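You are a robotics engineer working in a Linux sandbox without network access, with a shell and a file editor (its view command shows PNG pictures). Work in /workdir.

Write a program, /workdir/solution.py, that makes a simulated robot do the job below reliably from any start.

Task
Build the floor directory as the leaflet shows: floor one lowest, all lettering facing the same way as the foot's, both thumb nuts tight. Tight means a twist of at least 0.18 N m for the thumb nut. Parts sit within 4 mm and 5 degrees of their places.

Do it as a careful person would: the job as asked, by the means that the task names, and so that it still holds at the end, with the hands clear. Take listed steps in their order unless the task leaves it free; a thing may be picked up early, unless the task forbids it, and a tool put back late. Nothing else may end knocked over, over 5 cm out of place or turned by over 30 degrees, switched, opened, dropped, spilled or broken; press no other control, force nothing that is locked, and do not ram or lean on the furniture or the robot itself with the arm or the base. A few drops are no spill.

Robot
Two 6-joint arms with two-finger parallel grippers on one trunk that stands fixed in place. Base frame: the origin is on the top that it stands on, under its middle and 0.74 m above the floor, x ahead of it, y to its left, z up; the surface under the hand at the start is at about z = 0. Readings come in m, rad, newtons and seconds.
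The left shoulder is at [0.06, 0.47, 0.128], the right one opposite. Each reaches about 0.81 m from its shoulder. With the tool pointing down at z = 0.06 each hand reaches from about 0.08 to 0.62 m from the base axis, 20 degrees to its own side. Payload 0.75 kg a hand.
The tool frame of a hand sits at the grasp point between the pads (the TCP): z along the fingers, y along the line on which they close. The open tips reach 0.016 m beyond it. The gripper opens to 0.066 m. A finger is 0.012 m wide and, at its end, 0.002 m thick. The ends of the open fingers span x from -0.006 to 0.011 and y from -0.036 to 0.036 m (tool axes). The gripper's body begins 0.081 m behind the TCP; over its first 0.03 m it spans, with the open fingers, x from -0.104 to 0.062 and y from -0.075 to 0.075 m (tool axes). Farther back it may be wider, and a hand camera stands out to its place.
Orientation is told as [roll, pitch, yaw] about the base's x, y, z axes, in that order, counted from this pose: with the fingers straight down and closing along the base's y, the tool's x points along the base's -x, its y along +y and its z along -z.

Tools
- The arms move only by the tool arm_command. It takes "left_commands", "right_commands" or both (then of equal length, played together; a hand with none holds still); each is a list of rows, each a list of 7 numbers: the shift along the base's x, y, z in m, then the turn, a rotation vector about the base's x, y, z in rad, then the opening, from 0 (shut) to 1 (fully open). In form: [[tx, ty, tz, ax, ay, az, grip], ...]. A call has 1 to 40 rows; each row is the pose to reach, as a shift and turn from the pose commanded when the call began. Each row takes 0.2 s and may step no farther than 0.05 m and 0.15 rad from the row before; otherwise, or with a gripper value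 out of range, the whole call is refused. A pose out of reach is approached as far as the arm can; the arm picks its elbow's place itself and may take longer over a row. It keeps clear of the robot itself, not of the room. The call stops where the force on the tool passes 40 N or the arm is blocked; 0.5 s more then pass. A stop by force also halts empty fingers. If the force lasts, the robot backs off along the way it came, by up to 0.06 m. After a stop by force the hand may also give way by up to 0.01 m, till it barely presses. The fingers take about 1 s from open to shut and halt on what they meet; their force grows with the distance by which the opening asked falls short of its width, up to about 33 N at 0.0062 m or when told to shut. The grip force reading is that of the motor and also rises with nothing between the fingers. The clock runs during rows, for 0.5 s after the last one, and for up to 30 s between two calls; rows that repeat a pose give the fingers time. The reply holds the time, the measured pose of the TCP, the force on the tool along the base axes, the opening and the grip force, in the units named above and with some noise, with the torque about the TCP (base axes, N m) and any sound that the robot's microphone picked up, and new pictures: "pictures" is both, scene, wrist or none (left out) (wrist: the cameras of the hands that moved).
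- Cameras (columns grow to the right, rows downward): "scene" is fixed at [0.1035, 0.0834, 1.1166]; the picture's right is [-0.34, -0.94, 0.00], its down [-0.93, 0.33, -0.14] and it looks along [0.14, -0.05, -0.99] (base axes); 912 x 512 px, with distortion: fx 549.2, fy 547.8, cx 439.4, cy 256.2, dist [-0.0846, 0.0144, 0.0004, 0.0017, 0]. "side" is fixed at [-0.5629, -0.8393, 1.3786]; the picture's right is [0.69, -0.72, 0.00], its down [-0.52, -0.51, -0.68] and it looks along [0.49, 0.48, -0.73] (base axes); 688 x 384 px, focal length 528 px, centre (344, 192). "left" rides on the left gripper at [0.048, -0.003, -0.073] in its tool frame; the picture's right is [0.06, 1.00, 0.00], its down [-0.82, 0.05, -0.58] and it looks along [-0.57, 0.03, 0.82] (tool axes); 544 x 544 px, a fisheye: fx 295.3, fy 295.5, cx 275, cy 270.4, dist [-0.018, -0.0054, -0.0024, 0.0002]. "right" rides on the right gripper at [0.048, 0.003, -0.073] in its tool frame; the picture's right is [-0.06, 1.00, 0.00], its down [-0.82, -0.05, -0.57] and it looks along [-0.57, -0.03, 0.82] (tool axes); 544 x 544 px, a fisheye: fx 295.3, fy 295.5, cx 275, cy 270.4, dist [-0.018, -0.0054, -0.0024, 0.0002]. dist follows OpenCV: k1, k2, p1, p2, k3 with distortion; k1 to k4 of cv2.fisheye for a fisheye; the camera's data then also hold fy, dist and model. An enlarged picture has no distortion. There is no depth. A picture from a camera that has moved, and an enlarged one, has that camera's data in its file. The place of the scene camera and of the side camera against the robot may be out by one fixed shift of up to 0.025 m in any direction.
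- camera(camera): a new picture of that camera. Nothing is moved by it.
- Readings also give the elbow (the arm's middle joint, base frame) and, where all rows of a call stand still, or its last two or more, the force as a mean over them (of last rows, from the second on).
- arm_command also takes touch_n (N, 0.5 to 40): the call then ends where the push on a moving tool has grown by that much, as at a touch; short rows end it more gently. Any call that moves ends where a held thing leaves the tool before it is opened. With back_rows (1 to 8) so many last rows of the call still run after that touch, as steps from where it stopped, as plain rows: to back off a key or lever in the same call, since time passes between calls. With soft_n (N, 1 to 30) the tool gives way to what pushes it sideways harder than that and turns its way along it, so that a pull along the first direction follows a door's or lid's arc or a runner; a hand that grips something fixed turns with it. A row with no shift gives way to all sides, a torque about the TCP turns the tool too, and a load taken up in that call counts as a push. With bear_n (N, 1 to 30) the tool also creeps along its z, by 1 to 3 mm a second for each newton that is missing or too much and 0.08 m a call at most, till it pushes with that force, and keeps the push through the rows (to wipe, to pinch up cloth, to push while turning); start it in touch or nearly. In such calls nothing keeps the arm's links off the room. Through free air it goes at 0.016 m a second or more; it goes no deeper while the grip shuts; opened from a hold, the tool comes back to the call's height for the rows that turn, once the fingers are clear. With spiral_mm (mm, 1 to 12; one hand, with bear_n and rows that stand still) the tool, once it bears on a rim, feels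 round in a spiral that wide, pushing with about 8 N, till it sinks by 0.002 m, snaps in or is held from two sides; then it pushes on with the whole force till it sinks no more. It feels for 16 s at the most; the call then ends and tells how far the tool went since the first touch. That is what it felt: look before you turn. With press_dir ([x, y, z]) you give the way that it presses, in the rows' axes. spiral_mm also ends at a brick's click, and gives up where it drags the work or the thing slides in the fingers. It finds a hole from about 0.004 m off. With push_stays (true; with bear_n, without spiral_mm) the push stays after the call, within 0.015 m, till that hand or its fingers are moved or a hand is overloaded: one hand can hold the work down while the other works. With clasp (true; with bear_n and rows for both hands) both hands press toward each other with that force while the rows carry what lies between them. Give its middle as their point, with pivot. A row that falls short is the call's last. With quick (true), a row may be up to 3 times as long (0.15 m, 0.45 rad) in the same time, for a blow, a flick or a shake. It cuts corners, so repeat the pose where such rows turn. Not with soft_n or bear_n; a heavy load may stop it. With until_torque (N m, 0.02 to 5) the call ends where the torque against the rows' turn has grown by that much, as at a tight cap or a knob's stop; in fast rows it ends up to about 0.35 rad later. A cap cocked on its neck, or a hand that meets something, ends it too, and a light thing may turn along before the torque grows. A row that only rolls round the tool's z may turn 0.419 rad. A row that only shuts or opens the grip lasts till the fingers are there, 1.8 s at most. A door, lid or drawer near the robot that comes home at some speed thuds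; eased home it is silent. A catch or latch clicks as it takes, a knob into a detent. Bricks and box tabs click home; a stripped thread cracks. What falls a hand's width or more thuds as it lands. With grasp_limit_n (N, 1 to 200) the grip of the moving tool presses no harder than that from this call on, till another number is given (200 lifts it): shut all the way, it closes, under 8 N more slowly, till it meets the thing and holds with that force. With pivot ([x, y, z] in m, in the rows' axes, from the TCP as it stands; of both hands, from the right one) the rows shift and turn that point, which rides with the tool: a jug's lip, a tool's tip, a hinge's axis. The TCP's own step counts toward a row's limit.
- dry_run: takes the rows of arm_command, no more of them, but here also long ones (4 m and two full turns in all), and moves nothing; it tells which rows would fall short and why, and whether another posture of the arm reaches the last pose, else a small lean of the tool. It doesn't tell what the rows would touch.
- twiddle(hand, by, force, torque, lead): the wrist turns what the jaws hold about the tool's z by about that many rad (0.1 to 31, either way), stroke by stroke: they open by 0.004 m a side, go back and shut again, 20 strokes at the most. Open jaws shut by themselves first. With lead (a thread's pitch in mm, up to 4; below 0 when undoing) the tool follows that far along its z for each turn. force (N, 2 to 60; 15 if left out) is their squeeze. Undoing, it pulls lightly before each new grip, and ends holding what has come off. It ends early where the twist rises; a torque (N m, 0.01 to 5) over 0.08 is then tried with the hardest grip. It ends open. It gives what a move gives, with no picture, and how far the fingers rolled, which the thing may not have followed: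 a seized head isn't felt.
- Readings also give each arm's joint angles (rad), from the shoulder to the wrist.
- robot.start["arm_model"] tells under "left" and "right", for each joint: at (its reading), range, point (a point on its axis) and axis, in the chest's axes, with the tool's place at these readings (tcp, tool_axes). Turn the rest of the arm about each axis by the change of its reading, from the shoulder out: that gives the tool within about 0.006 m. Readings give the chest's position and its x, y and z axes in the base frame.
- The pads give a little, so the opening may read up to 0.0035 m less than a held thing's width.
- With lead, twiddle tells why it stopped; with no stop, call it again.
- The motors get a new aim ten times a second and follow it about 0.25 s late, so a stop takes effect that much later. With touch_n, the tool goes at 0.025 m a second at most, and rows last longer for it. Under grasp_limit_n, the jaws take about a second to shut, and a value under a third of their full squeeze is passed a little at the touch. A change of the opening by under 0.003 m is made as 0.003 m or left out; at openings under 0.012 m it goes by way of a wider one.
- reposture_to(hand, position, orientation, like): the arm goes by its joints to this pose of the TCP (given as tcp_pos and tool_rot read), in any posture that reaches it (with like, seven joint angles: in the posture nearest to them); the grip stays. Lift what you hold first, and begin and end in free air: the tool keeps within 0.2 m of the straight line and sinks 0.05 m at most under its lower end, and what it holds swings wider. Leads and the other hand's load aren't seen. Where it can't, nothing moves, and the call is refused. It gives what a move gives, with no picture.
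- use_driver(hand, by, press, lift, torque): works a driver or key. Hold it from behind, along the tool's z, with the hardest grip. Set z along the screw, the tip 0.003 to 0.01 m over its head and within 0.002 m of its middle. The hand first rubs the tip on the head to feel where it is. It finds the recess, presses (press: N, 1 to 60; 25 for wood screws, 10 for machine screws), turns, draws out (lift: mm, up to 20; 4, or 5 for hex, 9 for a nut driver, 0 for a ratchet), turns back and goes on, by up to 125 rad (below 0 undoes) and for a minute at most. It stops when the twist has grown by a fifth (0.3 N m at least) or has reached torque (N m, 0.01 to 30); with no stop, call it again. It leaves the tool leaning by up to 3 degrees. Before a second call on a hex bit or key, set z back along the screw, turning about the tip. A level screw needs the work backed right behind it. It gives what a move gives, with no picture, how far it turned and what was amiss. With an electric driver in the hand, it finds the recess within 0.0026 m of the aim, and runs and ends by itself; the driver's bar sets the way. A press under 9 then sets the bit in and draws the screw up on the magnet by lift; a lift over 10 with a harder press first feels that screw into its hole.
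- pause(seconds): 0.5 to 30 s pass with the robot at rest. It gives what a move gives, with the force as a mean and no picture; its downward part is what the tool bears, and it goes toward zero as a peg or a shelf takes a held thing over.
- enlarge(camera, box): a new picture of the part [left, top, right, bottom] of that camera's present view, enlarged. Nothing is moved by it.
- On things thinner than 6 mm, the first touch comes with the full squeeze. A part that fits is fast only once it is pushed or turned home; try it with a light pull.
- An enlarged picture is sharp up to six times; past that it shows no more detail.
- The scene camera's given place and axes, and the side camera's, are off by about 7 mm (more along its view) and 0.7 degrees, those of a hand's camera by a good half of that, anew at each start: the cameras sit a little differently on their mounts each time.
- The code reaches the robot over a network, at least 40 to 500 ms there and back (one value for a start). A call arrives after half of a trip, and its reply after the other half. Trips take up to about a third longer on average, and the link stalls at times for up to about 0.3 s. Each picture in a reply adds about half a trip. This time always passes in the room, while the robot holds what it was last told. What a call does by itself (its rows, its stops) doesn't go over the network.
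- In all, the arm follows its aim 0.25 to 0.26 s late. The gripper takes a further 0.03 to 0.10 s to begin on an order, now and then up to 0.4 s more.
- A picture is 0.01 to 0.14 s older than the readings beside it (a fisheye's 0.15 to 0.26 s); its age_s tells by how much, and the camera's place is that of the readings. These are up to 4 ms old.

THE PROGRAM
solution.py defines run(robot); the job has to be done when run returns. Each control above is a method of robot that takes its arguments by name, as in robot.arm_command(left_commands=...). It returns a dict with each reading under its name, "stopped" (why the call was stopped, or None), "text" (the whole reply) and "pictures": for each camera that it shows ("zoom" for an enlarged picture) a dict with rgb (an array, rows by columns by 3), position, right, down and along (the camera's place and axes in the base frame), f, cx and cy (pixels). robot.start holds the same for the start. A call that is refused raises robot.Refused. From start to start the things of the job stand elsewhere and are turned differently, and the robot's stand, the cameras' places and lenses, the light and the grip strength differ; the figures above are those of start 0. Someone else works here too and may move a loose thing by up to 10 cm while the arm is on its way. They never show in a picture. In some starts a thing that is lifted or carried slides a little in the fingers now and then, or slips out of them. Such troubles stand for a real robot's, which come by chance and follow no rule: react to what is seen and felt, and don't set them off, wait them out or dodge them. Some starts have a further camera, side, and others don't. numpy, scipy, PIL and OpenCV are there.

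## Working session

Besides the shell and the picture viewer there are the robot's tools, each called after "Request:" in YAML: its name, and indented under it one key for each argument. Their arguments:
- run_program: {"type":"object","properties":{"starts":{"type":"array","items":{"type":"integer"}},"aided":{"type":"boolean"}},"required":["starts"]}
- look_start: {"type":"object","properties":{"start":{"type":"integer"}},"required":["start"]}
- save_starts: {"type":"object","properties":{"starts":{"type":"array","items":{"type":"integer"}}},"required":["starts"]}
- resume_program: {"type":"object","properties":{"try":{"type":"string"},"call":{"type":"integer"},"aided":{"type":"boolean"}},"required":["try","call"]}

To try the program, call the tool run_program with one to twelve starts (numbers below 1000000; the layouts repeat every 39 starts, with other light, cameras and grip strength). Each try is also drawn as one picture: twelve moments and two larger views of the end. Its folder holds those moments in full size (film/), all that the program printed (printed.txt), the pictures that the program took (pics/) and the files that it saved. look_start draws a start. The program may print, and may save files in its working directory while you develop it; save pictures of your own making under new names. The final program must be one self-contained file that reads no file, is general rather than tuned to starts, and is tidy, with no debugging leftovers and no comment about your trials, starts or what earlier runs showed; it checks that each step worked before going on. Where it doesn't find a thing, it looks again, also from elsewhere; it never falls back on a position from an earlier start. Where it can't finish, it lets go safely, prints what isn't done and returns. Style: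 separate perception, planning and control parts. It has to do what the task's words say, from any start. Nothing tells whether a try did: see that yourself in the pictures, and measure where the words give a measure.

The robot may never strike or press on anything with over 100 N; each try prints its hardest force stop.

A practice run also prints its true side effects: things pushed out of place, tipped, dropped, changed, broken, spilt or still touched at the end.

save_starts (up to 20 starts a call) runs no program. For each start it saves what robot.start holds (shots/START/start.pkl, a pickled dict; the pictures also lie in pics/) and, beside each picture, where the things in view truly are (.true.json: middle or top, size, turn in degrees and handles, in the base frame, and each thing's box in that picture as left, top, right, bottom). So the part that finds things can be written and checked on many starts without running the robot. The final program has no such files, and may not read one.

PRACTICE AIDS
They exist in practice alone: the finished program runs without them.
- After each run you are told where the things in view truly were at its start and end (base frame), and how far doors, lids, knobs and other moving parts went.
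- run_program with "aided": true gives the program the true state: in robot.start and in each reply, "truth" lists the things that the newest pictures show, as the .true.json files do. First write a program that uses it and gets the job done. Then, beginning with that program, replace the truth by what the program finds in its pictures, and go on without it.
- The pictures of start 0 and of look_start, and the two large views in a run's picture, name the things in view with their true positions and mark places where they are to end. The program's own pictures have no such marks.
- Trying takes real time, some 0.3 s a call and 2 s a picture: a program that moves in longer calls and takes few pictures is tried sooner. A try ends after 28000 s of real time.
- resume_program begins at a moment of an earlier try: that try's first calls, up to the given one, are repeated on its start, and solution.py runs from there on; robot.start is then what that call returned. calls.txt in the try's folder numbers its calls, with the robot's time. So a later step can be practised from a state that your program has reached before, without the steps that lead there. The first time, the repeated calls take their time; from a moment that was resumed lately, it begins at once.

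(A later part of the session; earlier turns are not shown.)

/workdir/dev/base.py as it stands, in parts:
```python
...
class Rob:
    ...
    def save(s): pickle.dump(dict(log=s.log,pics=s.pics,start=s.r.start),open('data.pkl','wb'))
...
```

```bash
cd /workdir && grep -v " fit " runs/035_start203/log.txt | cut -c1-220 | sed -n 1,400p | tail -150 | head -110; ls runs/035_start203 | head -50
```

```text
  41   82.6 CHECKPOINT brought real 170
  43   87.0  travel right [ 283.6 -121.8  257.4] err [0.3 0.3 1.7]
  44   90.6  travel left [255.3  -8.1 102. ] err [1.8 0.6 1.2]
  46   90.6  measured [106.9   3.2  57. ] [ 19.3 -20.1 177.5] sd [0.6 0.5 0.4 4.5 4.9 8. ] pad[  1.6   0.1 196.5] z[0.26, -0.01, -0.96] x[-1.0, -0.0, -0.3]
  47   92.5  hover True [ 1.1 -0.5 -1.6] F [0.3 1.6 3. ]
  49   92.5  measured [105.7   3.2  44. ] [ -19.8   20.2 -177.4] sd [0.5 0.4 0.3 3.7 4.  6.5] pad[  1.6   0.1 196.5] z[0.26, -0.01, -0.96] x[-1.0, -0.0, -0.3]
  49   92.5   worst foot [ 0.4 -0.4 -0.2]
  50   94.5  hover True [ 1.5  0.5 -0.8] F [-0.1 -0.5  3.2]
  51   95.9  slide [-0.2  0.  -1.3] [-0.2 -0.2  0.1] F [7.  9.6 3.1]
  52   97.5  slide [-0.9  4.   0.3] [ 0.3  0.2 -0.1] F [7.5 9.2 2.3]
  53   99.9  slide [0.8 4.1 2.3] [ 0.5  0.2 -0.1] F [-4.  -5.7 -3.4]
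  54  101.3  slide [-1.9  3.7  2.9] [ 0.5  0.5 -0.1] F [3.4 1.7 9.9]
  55  103.9  slide [-1.6  3.1  4.2] [ 0.5  0.7 -0.2] F [-4.4 -7.1 -3.5]
  56  105.2  slide [-6.3  4.6  7.5] [ 0.6  1.3 -0.4] F [ 4.2  2.8 14. ]
  57  108.0  slide [-2.9  3.6  2.9] [0.5 0.8 0. ] F [-6.9 -7.5 -4.7]
  58  109.4  slide [-2.6  3.6  4.2] [0.4 0.7 0. ] F [ 5.7  4.3 11.6]
  59  110.8  slide [ 0.9  0.1 -1.1] [-0.2 -0.3 -0.2] F [ -7.7 -10.   -5.7]
  60  112.2  slide [-3.2  0.9  2.3] [ 0.1  0.4 -0. ] F [ 1.1  2.1 10.4]
  61  113.6  slide [-4.3  1.2  4.6] [ 0.1  0.6 -0. ] F [ 4.9  6.3 14.4]
  63  113.6  measured [108.3   0.4   9.9] [ -0.6   0.2 179.9] sd [ 0.7  0.6  1.   4.5  4.8 10.4] pad[  2.    0.2 196.1] z[0.28, -0.01, -0.96] x[-1.0, -0.0, -0.3]
  63  113.6  off [0.2 0.5 1.9]
  66  117.3 CHECKPOINT after first post real 238
  66  117.3 STEP second post
  66  117.3 CLOSE_ON right second post pad[ 0.  0. 60.] z[-0.91, 0.0, -0.42] x[0.4, 0.0, -0.9]
  67  122.6  travel right [ 272.7 -317.7   99.9] err [-0.6 -1.2 -0.3]
  68  122.6   CATCHUP holder False
  68  122.6   CATCHUP second post False
  68  122.6 TROUBLE the second post is not where it should be ['fetch', 'bring', 'pick', 'close_on']
  68  122.6 RECOVER ['second post']
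  68  122.6 CHECKPOINT trouble real 246
  73  133.1  travel left [342.5 561.4 316.8] err [-2.5 -1.4  3.2]
  75  139.9  travel right [ 340.9 -560.9  319.8] err [-0.9  0.9  0.2]
  78  144.2  travel right [ 163.5 -330.2  232.6] err [ 0.4  0.3 -0.1]
  80  147.7  travel right [ 339.8 -559.4  319.9] err [ 0.2 -0.6  0.1]
  81  147.7   clues scene 279
  82  153.0  travel right [ 128.1 -312.1  306.2] err [ 0.2  0.4 -1. ]
  84  153.0  IS_THERE True second post holder [35.2  0.   6. ] [-0.3 -0.1 89.9] []
  84  153.0 RECOVERED
  84  153.0 CLOSE_ON right second post pad[  0.   0. 110.] z[-0.91, 0.0, -0.42] x[-0.4, 0.0, 0.9]
  85  158.0  travel right [ 279.  -317.8  144.1] err [-1.2  0.8 -0.8]
  86  158.0   CATCHUP holder False
  86  158.0   CATCHUP second post False
  86  158.0 TROUBLE the second post is not where it should be ['fetch', 'bring', 'pick', 'close_on']
  86  158.0 RECOVER ['second post']
  86  158.0 CHECKPOINT trouble real 296
  91  166.3  travel right [ 342.5 -558.7  317.8] err [-2.5 -1.3  2.2]
  94  170.6  travel right [ 164.  -329.5  233.2] err [-0.1  0.1 -0.7]
  96  174.3  travel right [ 337.8 -561.6  321. ] err [ 2.2  1.6 -1. ]
  97  174.3   clues scene 286
  98  179.8  travel right [ 127.9 -312.8  304.6] err [0.9 1.8 0.7]
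 100  179.8  IS_THERE True second post holder [35.3 -0.1  5.9] [-0.7  0.2 89.8] []
 100  179.8 RECOVERED
 100  179.8 CLOSE_ON right second post pad[  0.   0. 110.] z[0.91, 0.0, -0.42] x[0.4, -0.0, 0.9]
 102  187.2  travel right [ 145.1 -297.8  145. ] err [ 1.  -1.8 -1.1]
 108  193.4  held pad[  0.8   0.  109.4] z[0.91, 0.0, -0.42] x[0.4, 0.0, 0.9] gap 19.6
 112  205.6  travel right [ 201.1 -119.   276.2] err [-1.1  0.3  4.7]
 112  205.6 CLOSE_ON left second post pad[  0.   0. 196.] z[0.0, 0.0, -1.0] x[1.0, -0.0, 0.0]
 113  210.4  travel left [202.3   3.  375.2] err [-0.9  1.3 -2.1]
 114  210.4   CATCHUP second post False
 114  210.4 TROUBLE the second post is not where it should be ['fetch', 'bring', 'hand_over', 'close_on']
 114  210.4 RECOVER ['second post']
 114  210.4 CHECKPOINT trouble real 373
 118  214.8   CATCHUP rack False
 119  220.2  travel left [339.2 560.4 321. ] err [ 0.8 -0.4 -1. ]
 120  224.0  travel right [ 341.5 -559.   319.9] err [-1.5 -1.   0.1]
 122  224.0 RECOVERED
 123  230.3  travel right [ 199.2 -120.4  191.1] err [0.9 1.4 0.6]
 123  230.3 CLOSE_ON left second post pad[  0.   0. 196.] z[0.0, 0.0, -1.0] x[1.0, -0.0, 0.0]
 124  235.1  travel left [200.8   5.4 290.5] err [-0.7 -2.5 -3.5]
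 125  235.1   CATCHUP second post False
 125  235.1 TROUBLE the second post is not where it should be ['fetch', 'bring', 'hand_over', 'close_on']
 125  235.1 RECOVER ['second post']
 125  235.1 CHECKPOINT trouble real 414
 129  239.5   CATCHUP rack False
 130  244.8  travel left [339.3 562.  316.7] err [ 0.7 -2.   3.3]
 131  248.8  travel right [ 337.3 -560.   318. ] err [ 2.7 -0.   2. ]
 133  248.8 RECOVERED
 134  255.1  travel right [ 200.1 -119.4  189.1] err [-0.   1.   2.8]
 134  255.1 CLOSE_ON left second post pad[  0.   0. 196.] z[0.0, 0.0, -1.0] x[1.0, -0.0, 0.0]
 135  259.9  travel left [200.8  -0.1 288.6] err [-1.1  2.4 -3.5]
 136  259.9   CATCHUP second post False
 136  259.9 TROUBLE the second post is not where it should be ['fetch', 'bring', 'hand_over', 'close_on']
 136  259.9 RECOVER ['second post']
 136  259.9 CHECKPOINT trouble real 454
 140  264.3   CATCHUP rack False
 141  269.8  travel left [340.2 558.9 320.5] err [-0.2  1.1 -0.5]
 142  273.8  travel right [ 340.9 -561.7  319.4] err [-0.9  1.7  0.6]
 144  273.8 RECOVERED
 145  280.4  travel right [ 201.1 -118.3  192.8] err [-1.1 -0.5 -0.4]
 145  280.4 CLOSE_ON left second post pad[  0.   0. 196.] z[0.0, 0.0, -1.0] x[1.0, -0.0, 0.0]
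 146  285.2  travel left [201.1   3.5 288.3] err [-0.1 -0.2  0.4]
 147  285.2   CATCHUP second post False
 147  285.2 TROUBLE the second post is not where it should be ['fetch', 'bring', 'hand_over', 'close_on']
 147  285.2 RECOVER ['second post']
 147  285.2 CHECKPOINT trouble real 496
 151  289.8   CATCHUP rack False
 152  295.3  travel left [340.9 560.7 319.2] err [-0.9 -0.7  0.8]
 153  299.3  travel right [ 341.  -561.   319.6] err [-1.   1.   0.4]
 155  299.3 RECOVERED
 156  305.8  travel right [ 200.3 -119.6  190.6] err [-0.3  0.9  2. ]
 156  305.8 CLOSE_ON left second post pad[  0.   0. 196.] z[0.0, 0.0, -1.0] x[1.0, -0.0, 0.0]
 157  310.6  travel left [200.2   2.3 285.6] err [ 0.5 -0.6  0.6]
 158  310.6   CATCHUP second post False
 158  310.6 TROUBLE the second post is not where it should be ['fetch', 'bring', 'hand_over', 'close_on']
 158  310.6 RECOVER ['second post']
 158  310.6 CHECKPOINT trouble real 535
 163  320.2  travel left [339.2 558.8 319.3] err [0.8 1.2 0.7]
 164  324.2  travel right [ 339.4 -559.4  321.1] err [ 0.6 -0.6 -1.1]
 166  324.2 RECOVERED
 167  330.8  travel right [ 200.  -117.4  195.6] err [ 0.  -0.5 -2.7]
calls.txt
ck_0016_17.4.pkl
ck_0025_50.5.pkl
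ck_0032_63.6.pkl
ck_0041_82.6.pkl
ck_0066_117.3.pkl
ck_0068_122.6.pkl
ck_0086_158.0.pkl
ck_0114_210.4.pkl
ck_0125_235.1.pkl
ck_0136_259.9.pkl
ck_0147_285.2.pkl
ck_0158_310.6.pkl
film
film.png
h_0081.png
h_0097.png
hv_0081.pkl
hv_0097.pkl
log.txt
o_0018.jpg
o_0020.jpg
o_0022.jpg
o_0024.jpg
o_0025.jpg
o_0027.jpg
o_0029.jpg
o_0031.jpg
o_0032.jpg
o_0034.jpg
o_0036.jpg
o_0041.jpg
o_0042.jpg
o_0045.jpg
o_0046.jpg
o_0048.jpg
o_0049.jpg
o_0062.jpg
o_0063.jpg
o_0066.jpg
o_0068.jpg
o_0072.jpg
o_0076.jpg
o_0077.jpg
o_0079.jpg
o_0083.jpg
o_0084.jpg
o_0086.jpg
o_0090.jpg
o_0092.jpg
```

View /workdir/runs/035_start203/film.png

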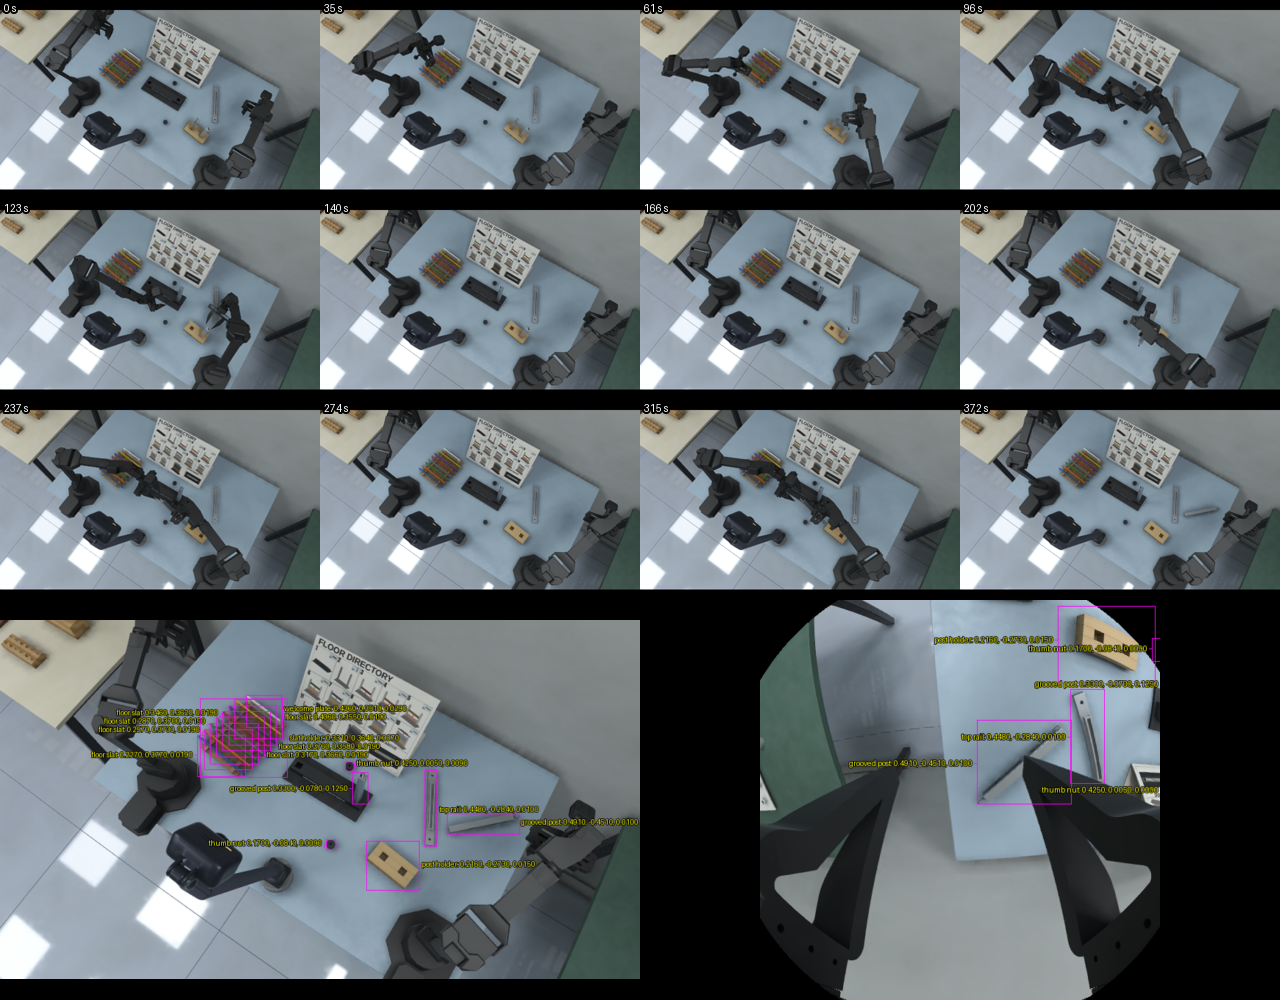

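```bash
cd /workdir && python3 - <<'EOF'
from PIL import Image
ims=[Image.open(f'runs/035_start203/o_{n:04d}.jpg') for n in (68,86,114,125)]
print([i.size for i in ims])
W=Image.new('RGB',(1400,1400))
for k,i in enumerate(ims): W.paste(i.resize((700,700)),((k%2)*700,(k//2)*700))
W.save('v/a.png')
EOF
grep -E "^ +(68|86|114|125) " runs/035_start203/log.txt | grep " fit " | cut -c1-200 | head -40
```

```text
[(544, 544), (544, 544), (544, 544), (544, 544)]
  68  122.6   fit right holder      n=206 m=0.86 |x|=2.4 [-2.3  0.4  3.4] [0. 0. 0.]
  68  122.6   fit right second post n=418 m=0.33 |x|=0.7 [-0.1  0.  -0.1] [ 0.2 -0.1 -0.1]
  68  122.6   fit right holder      n=205 m=0.87 |x|=0.8 [-0.1  0.4  0.3] [ 0.2 -0.1  0.1]
  68  122.6   fit right holder      n=205 m=0.87 |x|=0.8 [-0.2  0.6  0.3] [ 0.2 -0.1  0.2]
  68  122.6   fit right second post n=418 m=0.33 |x|=0.7 [-0.1  0.  -0.1] [ 0.2 -0.1 -0.1]
  68  122.6   fit right second post n=419 m=0.32 |x|=0.3 [0.4 0.1 0.2] [ 0.2 -0.4 -0.1]
  86  158.0   fit right holder      n= 91 m=0.87 |x|=1.0 [-0.4 -1.2  0.1] [-0.   0.  -0.1]
  86  158.0   fit right second post n=323 m=0.33 |x|=0.8 [-0.3  0.1 -0.3] [ 0.3 -0.1 -0. ]
  86  158.0   fit right holder      n= 91 m=0.87 |x|=0.3 [-0.1 -0.2 -0.2] [ 0.   0.  -0.1]
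  86  158.0   fit right holder      n= 90 m=0.87 |x|=0.2 [-0.1 -0.2 -0.2] [ 0.   0.  -0.2]
  86  158.0   fit right second post n=323 m=0.33 |x|=0.8 [-0.3  0.1 -0.3] [ 0.3 -0.1 -0. ]
  86  158.0   fit right second post n=324 m=0.33 |x|=0.2 [-0.   0.1 -0.1] [ 0.3 -0.5  0. ]
 114  210.4   fit left  second post n=102 m=0.51 |x|=1.2 [-3.4 -0.3  1.3] [-0.  -0.  -0.2]
 114  210.4   fit left  second post n=102 m=0.51 |x|=1.2 [-3.4 -0.3  1.3] [-0.  -0.  -0.2]
 114  210.4   fit left  second post n=102 m=0.52 |x|=0.5 [-3.8 -0.   1.4] [ 0.1  0.1 -0.4]
 125  235.1   fit left  second post n= 96 m=0.51 |x|=0.8 [-2.2 -0.   1.9] [ 0.1 -0.   0.6]
 125  235.1   fit left  second post n= 96 m=0.51 |x|=0.8 [-2.2 -0.   1.9] [ 0.1 -0.   0.6]
 125  235.1   fit left  second post n= 97 m=0.53 |x|=0.4 [-2.5  0.   1.5] [0.1 0.  0.8]
```

View /workdir/v/a.png

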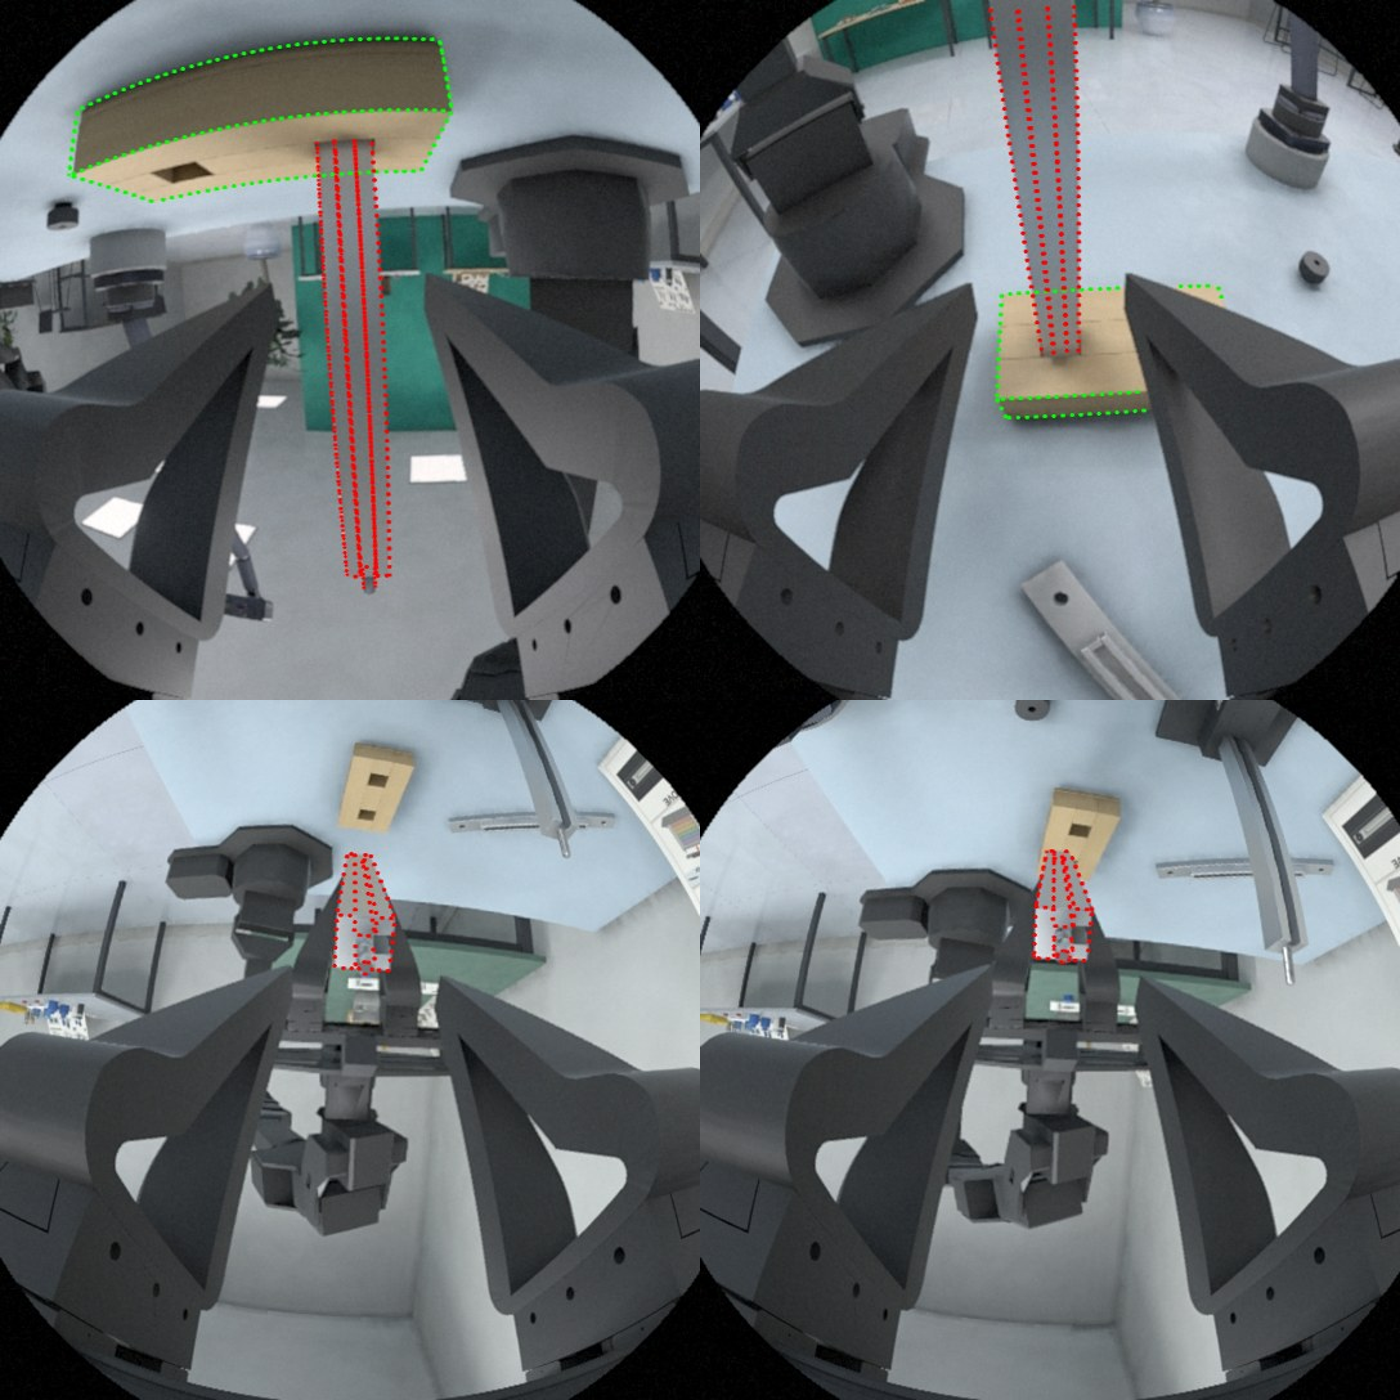

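```bash
cd /workdir && cat src/f_belief.py
```

```text
# ======================================================================================================
# Perception: what is believed about arms, cameras and things
# ======================================================================================================

class Belief:
    """One covariance over the errors of all poses; every fitted picture corrects all that it bears on."""

    def __init__(self):
        self.cov, self.members = np.zeros((0, 0)), []

    def enrol(self, member):
        self.members.append(member)
        self.cov = np.pad(self.cov, (0, 6))
        return slice(len(self.cov) - 6, len(self.cov))

    def fade(self, slot, keep, doubt):
        """Keep a share of what is known about six errors and fill up with fresh doubt."""
        self.cov[slot] *= keep
        self.cov[:, slot] *= keep
        self.cov[slot, slot] += (1 - keep ** 2) * np.diag(doubt ** 2)

    def loosen_together(self, bodies, move):
        """Add the doubt that bodies have all made one small move, given in the base frame, or its opposite."""
        errors = np.zeros(len(self.cov))
        for body in bodies:
            errors[body.slot] = adjoint(inverse(body.pose @ body.pivot)) @ move
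        self.cov += np.outer(errors, errors)

    def relation(self, body, other):
        """How the errors move a body against another one, as a small move in the body's frame."""
        return adjoint(inverse(body.pose)) @ (body.slope() - other.slope())

    def worst(self, body, other, point):
        """The largest doubt about a point of a body against another body, as a vector in the base frame."""
        slope = adjoint(shift(*-np.asarray(point)))[:3] @ self.relation(body, other)
        values, vectors = np.linalg.eigh(slope @ self.cov @ slope.T)
        return body.pose[:3, :3] @ vectors[:, -1] * np.sqrt(values[-1])

    def learn(self, fit, slope, noise):
        back = np.linalg.inv(fit.root)
        slope, noise, sharpness = back @ slope, back @ noise @ back.T, np.linalg.inv(fit.cov)
        news = sharpness - np.eye(6)
        gain = self.cov @ slope.T @ np.linalg.inv(np.eye(6) + news @ (slope @ self.cov @ slope.T + noise))
        change = gain @ sharpness @ fit.x
        self.cov = self.cov - gain @ news @ slope @ self.cov
        self.cov = (self.cov + self.cov.T) / 2
        for number, member in enumerate(self.members):
            member.absorb(change[6 * number:6 * number + 6])


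class Limb:
    """An arm's joints: the motors' readings and their constant offsets."""

    def __init__(self, belief, hand):
        self.belief, self.hand, self.parent = belief, hand, None
        self.slot, self.read, self.offset, self.gap = belief.enrol(self), None, np.zeros(6), OPENING
        belief.fade(self.slot, 0, np.array([0.8, 0.9, 0.9, 2.3, 1.8, 1.8]) * DEG)

    @property
    def joints(self):
        return self.read + self.offset

    @property
    def pose(self):
        return tool_at(self.hand, self.joints)

    def slope(self):
        _, points, axes = arm_chain(self.hand, self.joints)
        slope = np.zeros((6, len(self.belief.cov)))
        slope[:, self.slot] = np.hstack([np.cross(points, axes), axes]).T
        return slope

    def absorb(self, change):
        self.offset = self.offset + change


class Body:
    """A thing, a camera or a tool. It sits on a parent, or on the table if that is None."""

    def __init__(self, belief, name, shape, parent, local, doubt):
        self.belief, self.name, self.shape, self.slot = belief, name, shape, belief.enrol(self)
        self.attach(parent, local, doubt)

    def attach(self, parent, local, doubt, pivot=np.eye(4)):
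        """The doubt is about small moves of the frame pivot, which is given in the body's frame."""
        self.parent, self.local, self.pivot = parent, local, pivot
        self.belief.fade(self.slot, 0, doubt)

    def attachment(self):
        """What attach needs to put the body back as it is now."""
        return self.parent, self.local, np.sqrt(self.belief.cov.diagonal()[self.slot]), self.pivot

    def loosen(self, doubt):
        self.belief.cov[self.slot, self.slot] += np.diag(doubt ** 2)

    def reframe(self, turned):
        """The body lies as before, but its own frame is found to be turned against the one assumed."""
        self.local, self.pivot = self.local @ turned, inverse(turned) @ self.pivot

    @property
    def pose(self):
        return self.parent.pose @ self.local if self.parent else self.local

    def rides_on(self, other):
        return self is other or isinstance(self.parent, Body) and self.parent.rides_on(other)

    def base(self):
        """The thing, on the table or in a hand, that this one rides on."""
        return self.parent.base() if self.parent and self.parent.shape else self

    def slope(self):
        slope = self.parent.slope() if self.parent else np.zeros((6, len(self.belief.cov)))
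        slope[:, self.slot] += adjoint(self.pose @ self.pivot)
        return slope

    def absorb(self, change):
        self.local = self.local @ self.pivot @ small_move(change) @ inverse(self.pivot)


class World:
    """The believed state of the workplace."""

    SWAY = spread(0.7, 0.15)

    def __init__(self, start):
        self.belief, self.things = Belief(), []
        self.limbs = {hand: Limb(self.belief, hand) for hand in HANDS}
        self.tools, self.cameras = {}, {}
        for hand, limb in self.limbs.items():
            self.tools[hand] = Body(self.belief, hand + " tool", None, limb, np.eye(4), self.SWAY)
        for name, picture in start["pictures"].items():
            if name in HANDS:
                place = self.tools[name], camera_mount(name), spread((2.5, 2.5, 5), 0.3)
            else:
                place = None, View(picture).given, spread((13, 13, 16), 0.5)
            self.cameras[name] = Body(self.belief, name, None, *place)
        self.note(start)

    def note(self, reply):
        for hand, limb in self.limbs.items():
            if hand + "_tcp_pos" in reply:
                motors = np.delete(reply[hand + "_joint angles"], 2) * JOINT_SIGN[hand]
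                self.note_tool(hand, read_pose(reply, hand), motors)
                limb.gap = reply[hand + "_finger_gap"]

    def note_tool(self, hand, pose, near):
        """A new reading of a tool's pose. What is known of its sway fades as the arm moves."""
        limb, tool = self.limbs[hand], self.tools[hand]
        read = joints_for(hand, pose, near)
        read = near if read is None or np.abs(read - near).max() > 0.2 else read
        keep = 0.0 if limb.read is None else 0.98 * np.exp(-norm(read - limb.read))
        limb.read, tool.local = read, between(np.eye(4), tool.local, keep)
        self.belief.fade(tool.slot, keep, self.SWAY)

    @contextlib.contextmanager
    def supposing(self, hand, joints):
        """The world as it would be with an arm at other joint angles."""
        limb = self.limbs[hand]
        read, limb.read = limb.read, joints - limb.offset
        yield
        limb.read = read

    def add(self, name, shape, parent, local, doubt):
        self.things.append(Body(self.belief, name, shape, parent, local, doubt))
        return self.things[-1]

    def thing(self, name):
        return next((thing for thing in self.things if thing.name == name), None)

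    def load(self, hand):
        return next((thing for thing in self.things if thing.parent is self.tools[hand]), None)

    def standing(self):
        return [thing for thing in self.things if not thing.parent]

    def riders(self, body):
        return [body] + [thing for thing in self.things if thing is not body and thing.rides_on(body)]

    def loaded_shape(self, body):
        """A body's shape together with all that sits firmly on it; the posts lean loosely in their holder."""
        shape, back = Shape(), inverse(body.pose)
        for thing in [body] if body.shape is HOLDER else self.riders(body):
            shape.add(thing.shape, back @ thing.pose)
        return shape

    def sunk(self, points, skip):
        """How deep points lie in the table or in the things other than skip."""
        blocks = [(inverse(t.pose @ pose), half) for t in self.things if t is not skip for pose, half in t.shape.blocks]
        return np.max([(half - np.abs(apply(back, points))).min(-1) for back, half in blocks] + [-points[..., 2]], axis=0)

    def arm_balls(self, hand, joints=None, gap=None):
        limb = self.limbs[hand]
        tool, points, _ = arm_chain(hand, limb.joints if joints is None else joints)
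        return np.vstack([moved_balls(tool, hand_balls(limb.gap if gap is None else gap)), link_balls(points)])

    def screen(self, camera, skip):
        """A test of which points, in a camera's frame, lie behind the arms or behind things not in skip."""
        pose = self.cameras[camera].pose
        shapes = [(thing.shape, thing.pose, -0.0002) for thing in self.things if thing not in skip]
        shapes += [(finger_shape(round(self.limbs[h].gap, 3)), self.tools[h].pose, 0.0008) for h in HANDS]
        balls = np.vstack([self.arm_balls(h)[FINGERS + len(HAND_BALLS) * (h == camera):] for h in HANDS])
        shapes = [(shape, inverse(where) @ pose, grow) for shape, where, grow in shapes]

        def hidden(points):
            behind = balls_hide(balls, pose[:3, 3], apply(pose, points))
            for shape, back, grow in shapes:
                behind |= shape.hides(back[:3, 3], apply(back, points), grow)
            return behind

        return hidden


def read_pose(reply, hand):
    roll, pitch, yaw = reply[hand + "_tool_rot"]
    return frame(rot_z(yaw) @ rot_y(pitch) @ rot_x(roll) @ DOWN, reply[hand + "_tcp_pos"])


class Eyes:
    """Takes pictures and corrects the world's belief by them."""

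    NUDGED, SLIPPED = spread((7, 7, 0), (0, 0, 2)), spread((6, 0.3, 6), (3, 8, 1))
    SLACK = {None: SLIPPED, HOLDER: spread(0, (3.5, 3.5, 0)), RACK: spread((10, 0, 0), (3, 0, 0))}

    def __init__(self, robot, world):
        self.robot, self.world, self.belief = robot, world, world.belief
        self.whole = {name: View(picture) for name, picture in robot.start["pictures"].items()}

    def picture(self, camera, points=None):
        """A new picture; enlarged round the given points, where that pays."""
        box = None if points is None else self._box(camera, points)
        if box is None:
            view = View(self.robot.camera(camera=camera)["pictures"][camera])
        else:
            view = View(self.robot.enlarge(camera=camera, box=box)["pictures"]["zoom"])
        view.camera = camera
        if camera in HANDS:
            self.world.note_tool(camera, view.given @ inverse(camera_mount(camera)), self.world.limbs[camera].read)
        return view

    def _box(self, camera, points):
        whole = self.whole[camera]
        pixels = whole.project(apply(inverse(self.world.cameras[camera].pose), points))
        pixels = np.clip(pixels, 0, whole.size)
        share = max(((np.ptp(pixels, axis=0) + 30) / whole.size).max(), 0.2)
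        if share > 0.6:
            return None
        half = share * whole.size / 2
        middle = np.clip((pixels.min(0) + pixels.max(0)) / 2, half, whole.size - half)
        return [int(side) for side in np.r_[middle - half, middle + half]]

    def shown(self, camera, points, skip=()):
        """Which points of the base frame a camera should see."""
        seen = apply(inverse(self.world.cameras[camera].pose), points)
        return self.whole[camera].shows(seen, 10) & ~self.world.screen(camera, skip)(seen)

    def noise(self, seen):
        """Covariance of what a fit gets wrong however well it matches, for a pose in the camera's frame."""
        ray = np.r_[inverse(seen)[:3, 3], 0, 0, 0]
        return np.diag(spread(0.15, 0.08) ** 2) + 0.002 ** 2 * np.outer(ray, ray)

    def fit(self, view, body, loaded=False, doubt=None, guess=np.eye(4)):
        """Fit a body, alone or with what sits on it, without learning from it."""
        camera = self.world.cameras[view.camera]
        seen = inverse(camera.pose) @ body.pose @ guess
        slope = self.belief.relation(body, camera)
        doubt = 1.5 * slope @ self.belief.cov @ slope.T + 4 * self.noise(seen) if doubt is None else np.diag(doubt ** 2)
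        skip, shape = (self.world.riders(body), self.world.loaded_shape(body)) if loaded else ([body], body.shape)
        return Fit(view, shape, seen, doubt, self.world.screen(view.camera, skip))

    def sight(self, view, body, loaded=False, doubt=None, least=0.6):
        """Fit a body and learn from it. True if it was found, False if not, None if too little is in view."""
        fit = self.fit(view, body, loaded, doubt)
        if fit.count < 14:
            return None
        if fit.match < 0.75 and doubt is None and any(self.catch_up(view, b) for b in dict.fromkeys((body.base(), body))):
            fit = self.fit(view, body, loaded)
        if fit.match < least:
            return False
        self.learn(view, body, fit)
        return True

    def catch_up(self, view, body):
        """Follow a body that has shifted, on the table, on its support or in the fingers, farther than was reckoned with."""
        slack = self.SLACK.get(body.parent.shape) if body.parent else self.NUDGED
        if slack is None:
            return False
        narrow, cov = self.fit(view, body, loaded=True), self.belief.cov.copy()
        body.loosen(slack)
        wide = self.fit(view, body, loaded=True)
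        if wide.count > 25 and wide.match > max(0.72, narrow.match + 0.1):
            self.learn(view, body, wide)
            return True
        self.belief.cov = cov
        return False

    def likeliest(self, view, body, guesses):
        """Which of these moves of a body, in its own frame, agrees best with a picture."""
        fits = [self.fit(view, body, guess=guess) for guess in guesses]
        return guesses[int(np.argmax([fit.score - 0.5 * fit.count for fit in fits]))]

    def learn(self, view, body, fit):
        noise = self.noise(fit.pose) + np.diag((0.03 * fit.root @ fit.x) ** 2)
        if body.shape in BOARDS and abs(unit(inverse(fit.pose)[:3, 3])[1]) < 0.15:
            # Seen edge-on, the lower edges of a board are easily mistaken.
            about_top = adjoint(shift(z=2 * body.shape.blocks[0][1][2])) * spread((3, 0, 5), (4, 4, 0))
            noise += about_top @ about_top.T
        self.belief.learn(fit, self.belief.relation(body, self.world.cameras[view.camera]), noise)

    def sight_fingers(self, view):
        """Finds where a hand's camera sits against its own fingers."""
        tool, camera = self.world.tools[view.camera], self.world.cameras[view.camera]
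        slope, seen = self.belief.relation(tool, camera), inverse(camera.local)
        doubt = 1.5 * slope @ self.belief.cov @ slope.T + self.noise(seen)
        fit = Fit(view, finger_shape(round(self.world.limbs[view.camera].gap, 4)), seen, doubt, spacing=4)
        if fit.match > 0.7:
            self.learn(view, tool, fit)
        return fit.match > 0.7
```

```bash
cd /workdir && sed -n 1,135p src/g_survey.py; grep -n "likeliest\|reframe" src/*.py; grep -E "^ +(2[0-9]|3[0-2]) " runs/035_start203/log.txt | cut -c1-160 | grep -i "post\|holder" | head -40
```

```text
# ======================================================================================================
# Perception: finding and telling apart the things of the job
# ======================================================================================================

ON_TABLE = spread((40, 40, 0.4), (0.1, 0.1, 10))
SOUGHT = {"foot": (FOOT, dark), "rack": (FULL_RACK, wooden), "holder": (FULL_HOLDER, wooden), "rail": (RAIL, None),
          "first nut": (NUT, dark), "second nut": (NUT, dark)}
BOARD_COLOURS = {"red": (0.06, -0.86, -1.03), "orange": (0.31, -0.28, -0.95), "yellow": (0.27, 0.0, -1.0),
                 "green": (-0.63, -0.25, -0.8), "blue": (-0.66, -0.48, -0.13), "purple": (-0.33, -0.74, -0.27),
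                 "grey": (-0.2, -0.27, -0.32), "plate": (0.38, 0.27, 0.17)}
QUARTERS = [flat_pose(0, 0, quarter * np.pi / 2) for quarter in range(4)]


def colour_gap(colours, name):
    """How far colours are from a board's; brightness counts half."""
    off = colours - BOARD_COLOURS[name]
    return np.linalg.norm(off - 0.5 * off.mean(-1, keepdims=True), axis=-1)


class Survey:
    """Finds the things on the table, and finds them again when they are not where they were."""

    def __init__(self, world, eyes):
        self.world, self.eyes, self.card = world, eyes, CardSearch()
        self.anchored, self.votes = set(), {}

    def missing(self):
        return [name for name in SOUGHT if not self.world.thing(name)]

    def study(self, view):
        """Check the known things in a picture and search it for the missing ones.
        A camera's pictures count once it has seen the foot, which can't be taken for anything else."""
        for name in SOUGHT:
            if self.world.thing(name):
                found = self.confirm(view, self.world.thing(name))
            else:
                found = self.discover(view, name)
            if name == "foot":
                if not found and view.camera not in self.anchored:
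                    return
                self.anchored.add(view.camera)
                self.place_leaflet(view)

    def confirm(self, view, thing):
        found = self.eyes.sight(view, thing, loaded=True)
        self.votes[thing.name] += {True: 1, None: 0, False: -1}[found]
        twin = any(t is not thing and t.shape is thing.shape and norm(t.pose[:2, 3] - thing.pose[:2, 3]) < 0.02
                   for t in self.world.things)
        if twin or self.votes[thing.name] <= 0:
            self.world.things = [other for other in self.world.things if not other.rides_on(thing)]
        return found

    def discover(self, view, name):
        shape, tint = SOUGHT[name]
        poses = self.seek(view, shape, tint)
        if not poses:
            return False
        pose = poses[0] if np.sin(yaw_of(poses[0])) < 0 else poses[0] @ flat_pose(0, 0, np.pi)
        if name == "rack":
            options = [pose @ shift(y=0.03 * step) for step in (-1, 0, 1)]
            (mismatch, order), pose = min(((self.board_order(view, option), option) for option in options), key=lambda o: o[0])
            if mismatch > 0.35:
                return False
        thing = self.world.add(name, RACK if name == "rack" else shape, None, pose, ON_TABLE)
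        if name == "rack":
            for board, y in zip(order, RACK_SLOTS):
                self.world.add(board, PLATE if board == "plate" else SLAT, thing, shift(0, y, RACK_FLOOR),
                               spread((1.5, 0.7, 0.2), (2, 0.1, 0.4)))
        self.votes[name] = 1
        return self.eyes.sight(view, thing, loaded=True, doubt=self.nearby(view))

    def place_leaflet(self, view):
        if view.camera in HANDS:
            self.card.add(view, self.world.cameras[view.camera].pose)
        if self.card.best() is not None:
            leaflet = self.world.thing("leaflet") or self.world.add("leaflet", LEAFLET, None, np.eye(4), np.zeros(6))
            leaflet.local = self.card.best()

    def nearby(self, view):
        """How far a shape may truly lie from the spot at which it matched a view from above."""
        return spread(4, 1.5) if view.camera in self.anchored else spread((7, 7, 15), 3)

    def seek(self, view, shape, tint, rests=(np.eye(4),), skip=(), around=None, reach=0.14):
        """The poses in which a shape is seen resting on the table, the best first."""
        camera, hidden = self.world.cameras[view.camera].pose, self.world.screen(view.camera, skip)
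        top = TopView(view, camera, hidden)
        allowed = top.shown & top.free
        for thing in self.world.standing():
            if thing not in skip:
                allowed &= footprint_gap(thing, top.grid) > 0.008
        if around is not None:
            allowed &= np.linalg.norm(top.grid - around[:2], axis=-1) < reach
        doubt, found = np.diag(self.nearby(view) ** 2), []
        for pose in (pose for rest in rests for pose in top.candidates(shape, rest, tint, allowed, 4)):
            fit = Fit(view, shape, inverse(camera) @ pose, doubt, hidden, starts=12, spacing=3)
            whole = len(Fit.outline(view, shape, fit.pose, None, 3)[0])
            if fit.count > max(13, 0.6 * whole) and fit.match > 0.7 and view.shows(fit.pose[:3, 3], 25):
                found.append((fit.score * fit.match, pose))
        return [pose for _, pose in sorted(found, key=lambda item: -item[0])]

    def find_posts(self, view):
        """Find how each post leans in the holder, and which way its groove faces; False if one isn't seen."""
        holder, socket = self.world.thing("holder"), shift(z=(HOLDER_TOP - HOLDER_FLOOR) / 2)
        holder.shape, posts = HOLDER, []
        for name, x in (("first post", -HOLDER_X), ("second post", HOLDER_X)):
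            posts.append(self.world.thing(name) or self.world.add(name, POST, None, np.eye(4), np.zeros(6)))
            posts[-1].attach(holder, shift(x, 0, HOLDER_FLOOR), spread((0.7, 0.7, 0.3), (0.9, 0.9, 2)), socket)
        leans = [pivoted(np.eye(4), socket[:3, 3], (x * DEG, y * DEG, 0)) for x in (0, -4, 4) for y in (0, -4, 4)]
        for post in posts:
            post.reframe(self.eyes.likeliest(view, post, [lean @ quarter for lean in leans for quarter in QUARTERS]))
        return all(self.eyes.sight(view, post, least=0.7) for post in posts)

    def orient(self, view, thing):
        """Settle by a close picture which way round a thing lies. True if that is not as it was believed."""
        turned = np.eye(4)
        if thing.shape is POST:
            ends = np.eye(4), frame(rot_x(np.pi), POST_LENGTH * EZ)
            turned = self.eyes.likeliest(view, thing, [end @ quarter for end in ends for quarter in QUARTERS])
        elif thing.shape in LETTERING:
            turned = lettered_way(self.world, view, thing)
        thing.reframe(turned)
        self.eyes.sight(view, thing)
        return not np.allclose(turned, np.eye(4))

    def lose(self, thing, origin):
        """A dropped part is kept under the table's top, out of everything's way, until it is found."""
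        thing.attach(None, shift(*origin[:2], -0.5), np.zeros(6))

    def astray(self):
        return [thing for thing in self.world.standing() if thing.pose[2, 3] < -0.1]

    def follow_moves(self, view):
        """Check the things on the table. A part that is gone counts as lost; the foot, the rack and the holder
        are followed, and those of them that are still missed are given."""
        things = [thing for thing in self.world.standing() if thing.shape is not LEAFLET and thing not in self.astray()]
src/e_search.py:60:        """The likeliest poses, within the mask allowed, of a shape that rests on the table as rest says.
src/f_belief.py:96:    def reframe(self, turned):
src/f_belief.py:296:    def likeliest(self, view, body, guesses):
src/g_survey.py:110:            post.reframe(self.eyes.likeliest(view, post, [lean @ quarter for lean in leans for quarter in QUARTERS]))
src/g_survey.py:118:            turned = self.eyes.likeliest(view, thing, [end @ quarter for end in ends for quarter in QUARTERS])
src/g_survey.py:121:        thing.reframe(turned)
src/gh_hunt.py:85:    def likeliest_axis(self):
src/l_crew.py:256:        part.local = part.local @ self.eyes.likeliest(view, part, swings)
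src/l_crew.py:290:        """Look from two sides at the likeliest spot; True if the part is there."""
src/l_crew.py:291:        part, rough, rays = hunt.thing, hunt.likeliest_axis(), []
src/l_crew.py:302:        axis = hunt.likeliest_axis() if rays else None
  24   50.5   fit right holder      n= 78 m=0.87 |x|=2.1 [ 3.4  7.3 -0.6] [-0.4  0.2  0.5]
  25   50.5   fit scene holder      n= 63 m=0.90 |x|=0.5 [-0.5  1.3 -1.3] [0.  0.  0.1]
  31   63.6   fit right holder      n=206 m=0.95 |x|=0.4 [-0.3  0.5  0.1] [ 0.1  0.  -0.1]
  32   63.6   fit right first post  n=271 m=0.51 |x|=0.6 [-0.2  0.4 -0.9] [-0.  -0.2  0.4]
  32   63.6   fit right first post  n=170 m=0.84 |x|=0.6 [ 0.4  0.2 -0.9] [-0.2  0.   0.4]
  32   63.6   fit right first post  n=163 m=0.85 |x|=0.6 [ 0.1 -0.4 -0.9] [0.1 0.2 0.4]
  32   63.6   fit right first post  n=242 m=0.93 |x|=0.7 [-0.4 -0.2 -1.2] [ 0.2 -0.1  0.3]
  32   63.6   fit right first post  n=294 m=0.24 |x|=1.9 [-0.7 -0.7 -1.2] [ 1.5 -0.   0.3]
  32   63.6   fit right first post  n=193 m=0.49 |x|=4.4 [ 1.7 -0.8  0.1] [-0.3  2.8 -6.6]
  32   63.6   fit right first post  n=188 m=0.51 |x|=4.4 [-0.7 -1.7  0.2] [ 2.8  0.3 -6.6]
  32   63.6   fit right first post  n=264 m=0.66 |x|=2.3 [0.3 0.2 1.7] [-2.2 -1.2  0.3]
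  32   63.6   fit right first post  n=252 m=0.33 |x|=4.1 [2.4 2.9 0.1] [ 0.8 -2.7 -1.5]
  32   63.6   fit right first post  n=168 m=0.81 |x|=3.6 [ 0.6 -0.3 -0.3] [-4.  -0.1  0.4]
  32   63.6   fit right first post  n=157 m=0.46 |x|=3.0 [-0.1 -0.1 -0.5] [-1.5  2.3  4.2]
  32   63.6   fit right first post  n=220 m=0.51 |x|=3.1 [-0.7 -0.  -1.9] [2.5 1.4 3.7]
  32   63.6   fit right first post  n=305 m=0.34 |x|=3.0 [0.8 0.1 2.5] [ 2.4 -2.1  0.4]
  32   63.6   fit right first post  n=176 m=0.64 |x|=3.3 [ 0.8 -0.2 -0.5] [-0.6 -3.6  0.5]
  32   63.6   fit right first post  n=189 m=0.40 |x|=3.4 [-0.1  0.   0.3] [-0.3  3.7 -2.2]
  32   63.6   fit right first post  n=263 m=0.66 |x|=3.1 [-0.4  0.7  2.1] [1.7 2.9 0.1]
  32   63.6   fit right first post  n=334 m=0.34 |x|=3.7 [1.2 2.  0.5] [ 0.2 -1.6 -6.4]
  32   63.6   fit right first post  n=206 m=0.50 |x|=3.8 [ 1.9 -1.3  1.8] [-1.8  0.  -6.4]
  32   63.6   fit right first post  n=194 m=0.42 |x|=1.3 [ 0.2  0.1 -0.2] [ 0.5  0.6 -2.6]
  32   63.6   fit right first post  n=276 m=0.56 |x|=2.1 [-0.2  0.5  0.4] [-0.8  2.   1.6]
  32   63.6   fit right first post  n=244 m=0.20 |x|=2.5 [-0.2 -0.3  0.4] [ 1.8 -2.   0.4]
  32   63.6   fit right first post  n=185 m=0.19 |x|=3.2 [-0.3  0.2  0.9] [-3.   1.6 -0.4]
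  32   63.6   fit right first post  n=179 m=0.15 |x|=1.9 [-0.  -0.   0.5] [-0.1  2.   0.2]
  32   63.6   fit right first post  n=274 m=0.24 |x|=2.6 [ 0.5 -0.5  0.1] [ 2.   1.7 -0.7]
  32   63.6   fit right first post  n=273 m=0.24 |x|=2.2 [-0.2 -0.8  1. ] [-0.4 -2.1  0.3]
  32   63.6   fit right first post  n=159 m=0.43 |x|=3.6 [-0.6  0.3  0.3] [ 1.6  2.2 -6.6]
  32   63.6   fit right first post  n=152 m=0.43 |x|=3.6 [0.4 0.5 0.3] [ 2.1 -1.7 -6.6]
  32   63.6   fit right first post  n=243 m=0.93 |x|=3.6 [ 0.2 -0.5 -0.8] [ 0.1 -4.   0.3]
  32   63.6   fit right first post  n=285 m=0.22 |x|=0.5 [-0.2 -0.5 -0. ] [-0.2 -0.   0.1]
  32   63.6   fit right first post  n=185 m=0.18 |x|=1.8 [-0.7  0.   0.4] [-0.9 -1.4 -0.2]
  32   63.6   fit right first post  n=171 m=0.19 |x|=1.7 [ 0.   0.7 -0.1] [-1.5 -0.1 -0.4]
  32   63.6   fit right first post  n=270 m=0.29 |x|=3.7 [-1.2  0.7  0.2] [ 0.2 -3.4  0.3]
  32   63.6   fit right first post  n=177 m=0.22 |x|=2.2 [ 0.1 -0.1  0.3] [ 1.7  1.5 -1.8]
  32   63.6   fit right first post  n=144 m=0.36 |x|=1.3 [-0.8  0.3 -0.4] [-0.3  0.5 -2.3]
  32   63.6   fit right first post  n=124 m=0.28 |x|=2.1 [0.  0.2 0.2] [-1.6 -1.5 -1.3]
  32   63.6   fit right first post  n=225 m=0.55 |x|=3.3 [-0.2 -0.   0. ] [ 2.2 -2.7 -1.8]
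  32   63.6   fit right second post n=212 m=0.85 |x|=0.7 [ 0.4  0.2 -1. ] [-0.1 -0.2  0. ]
```

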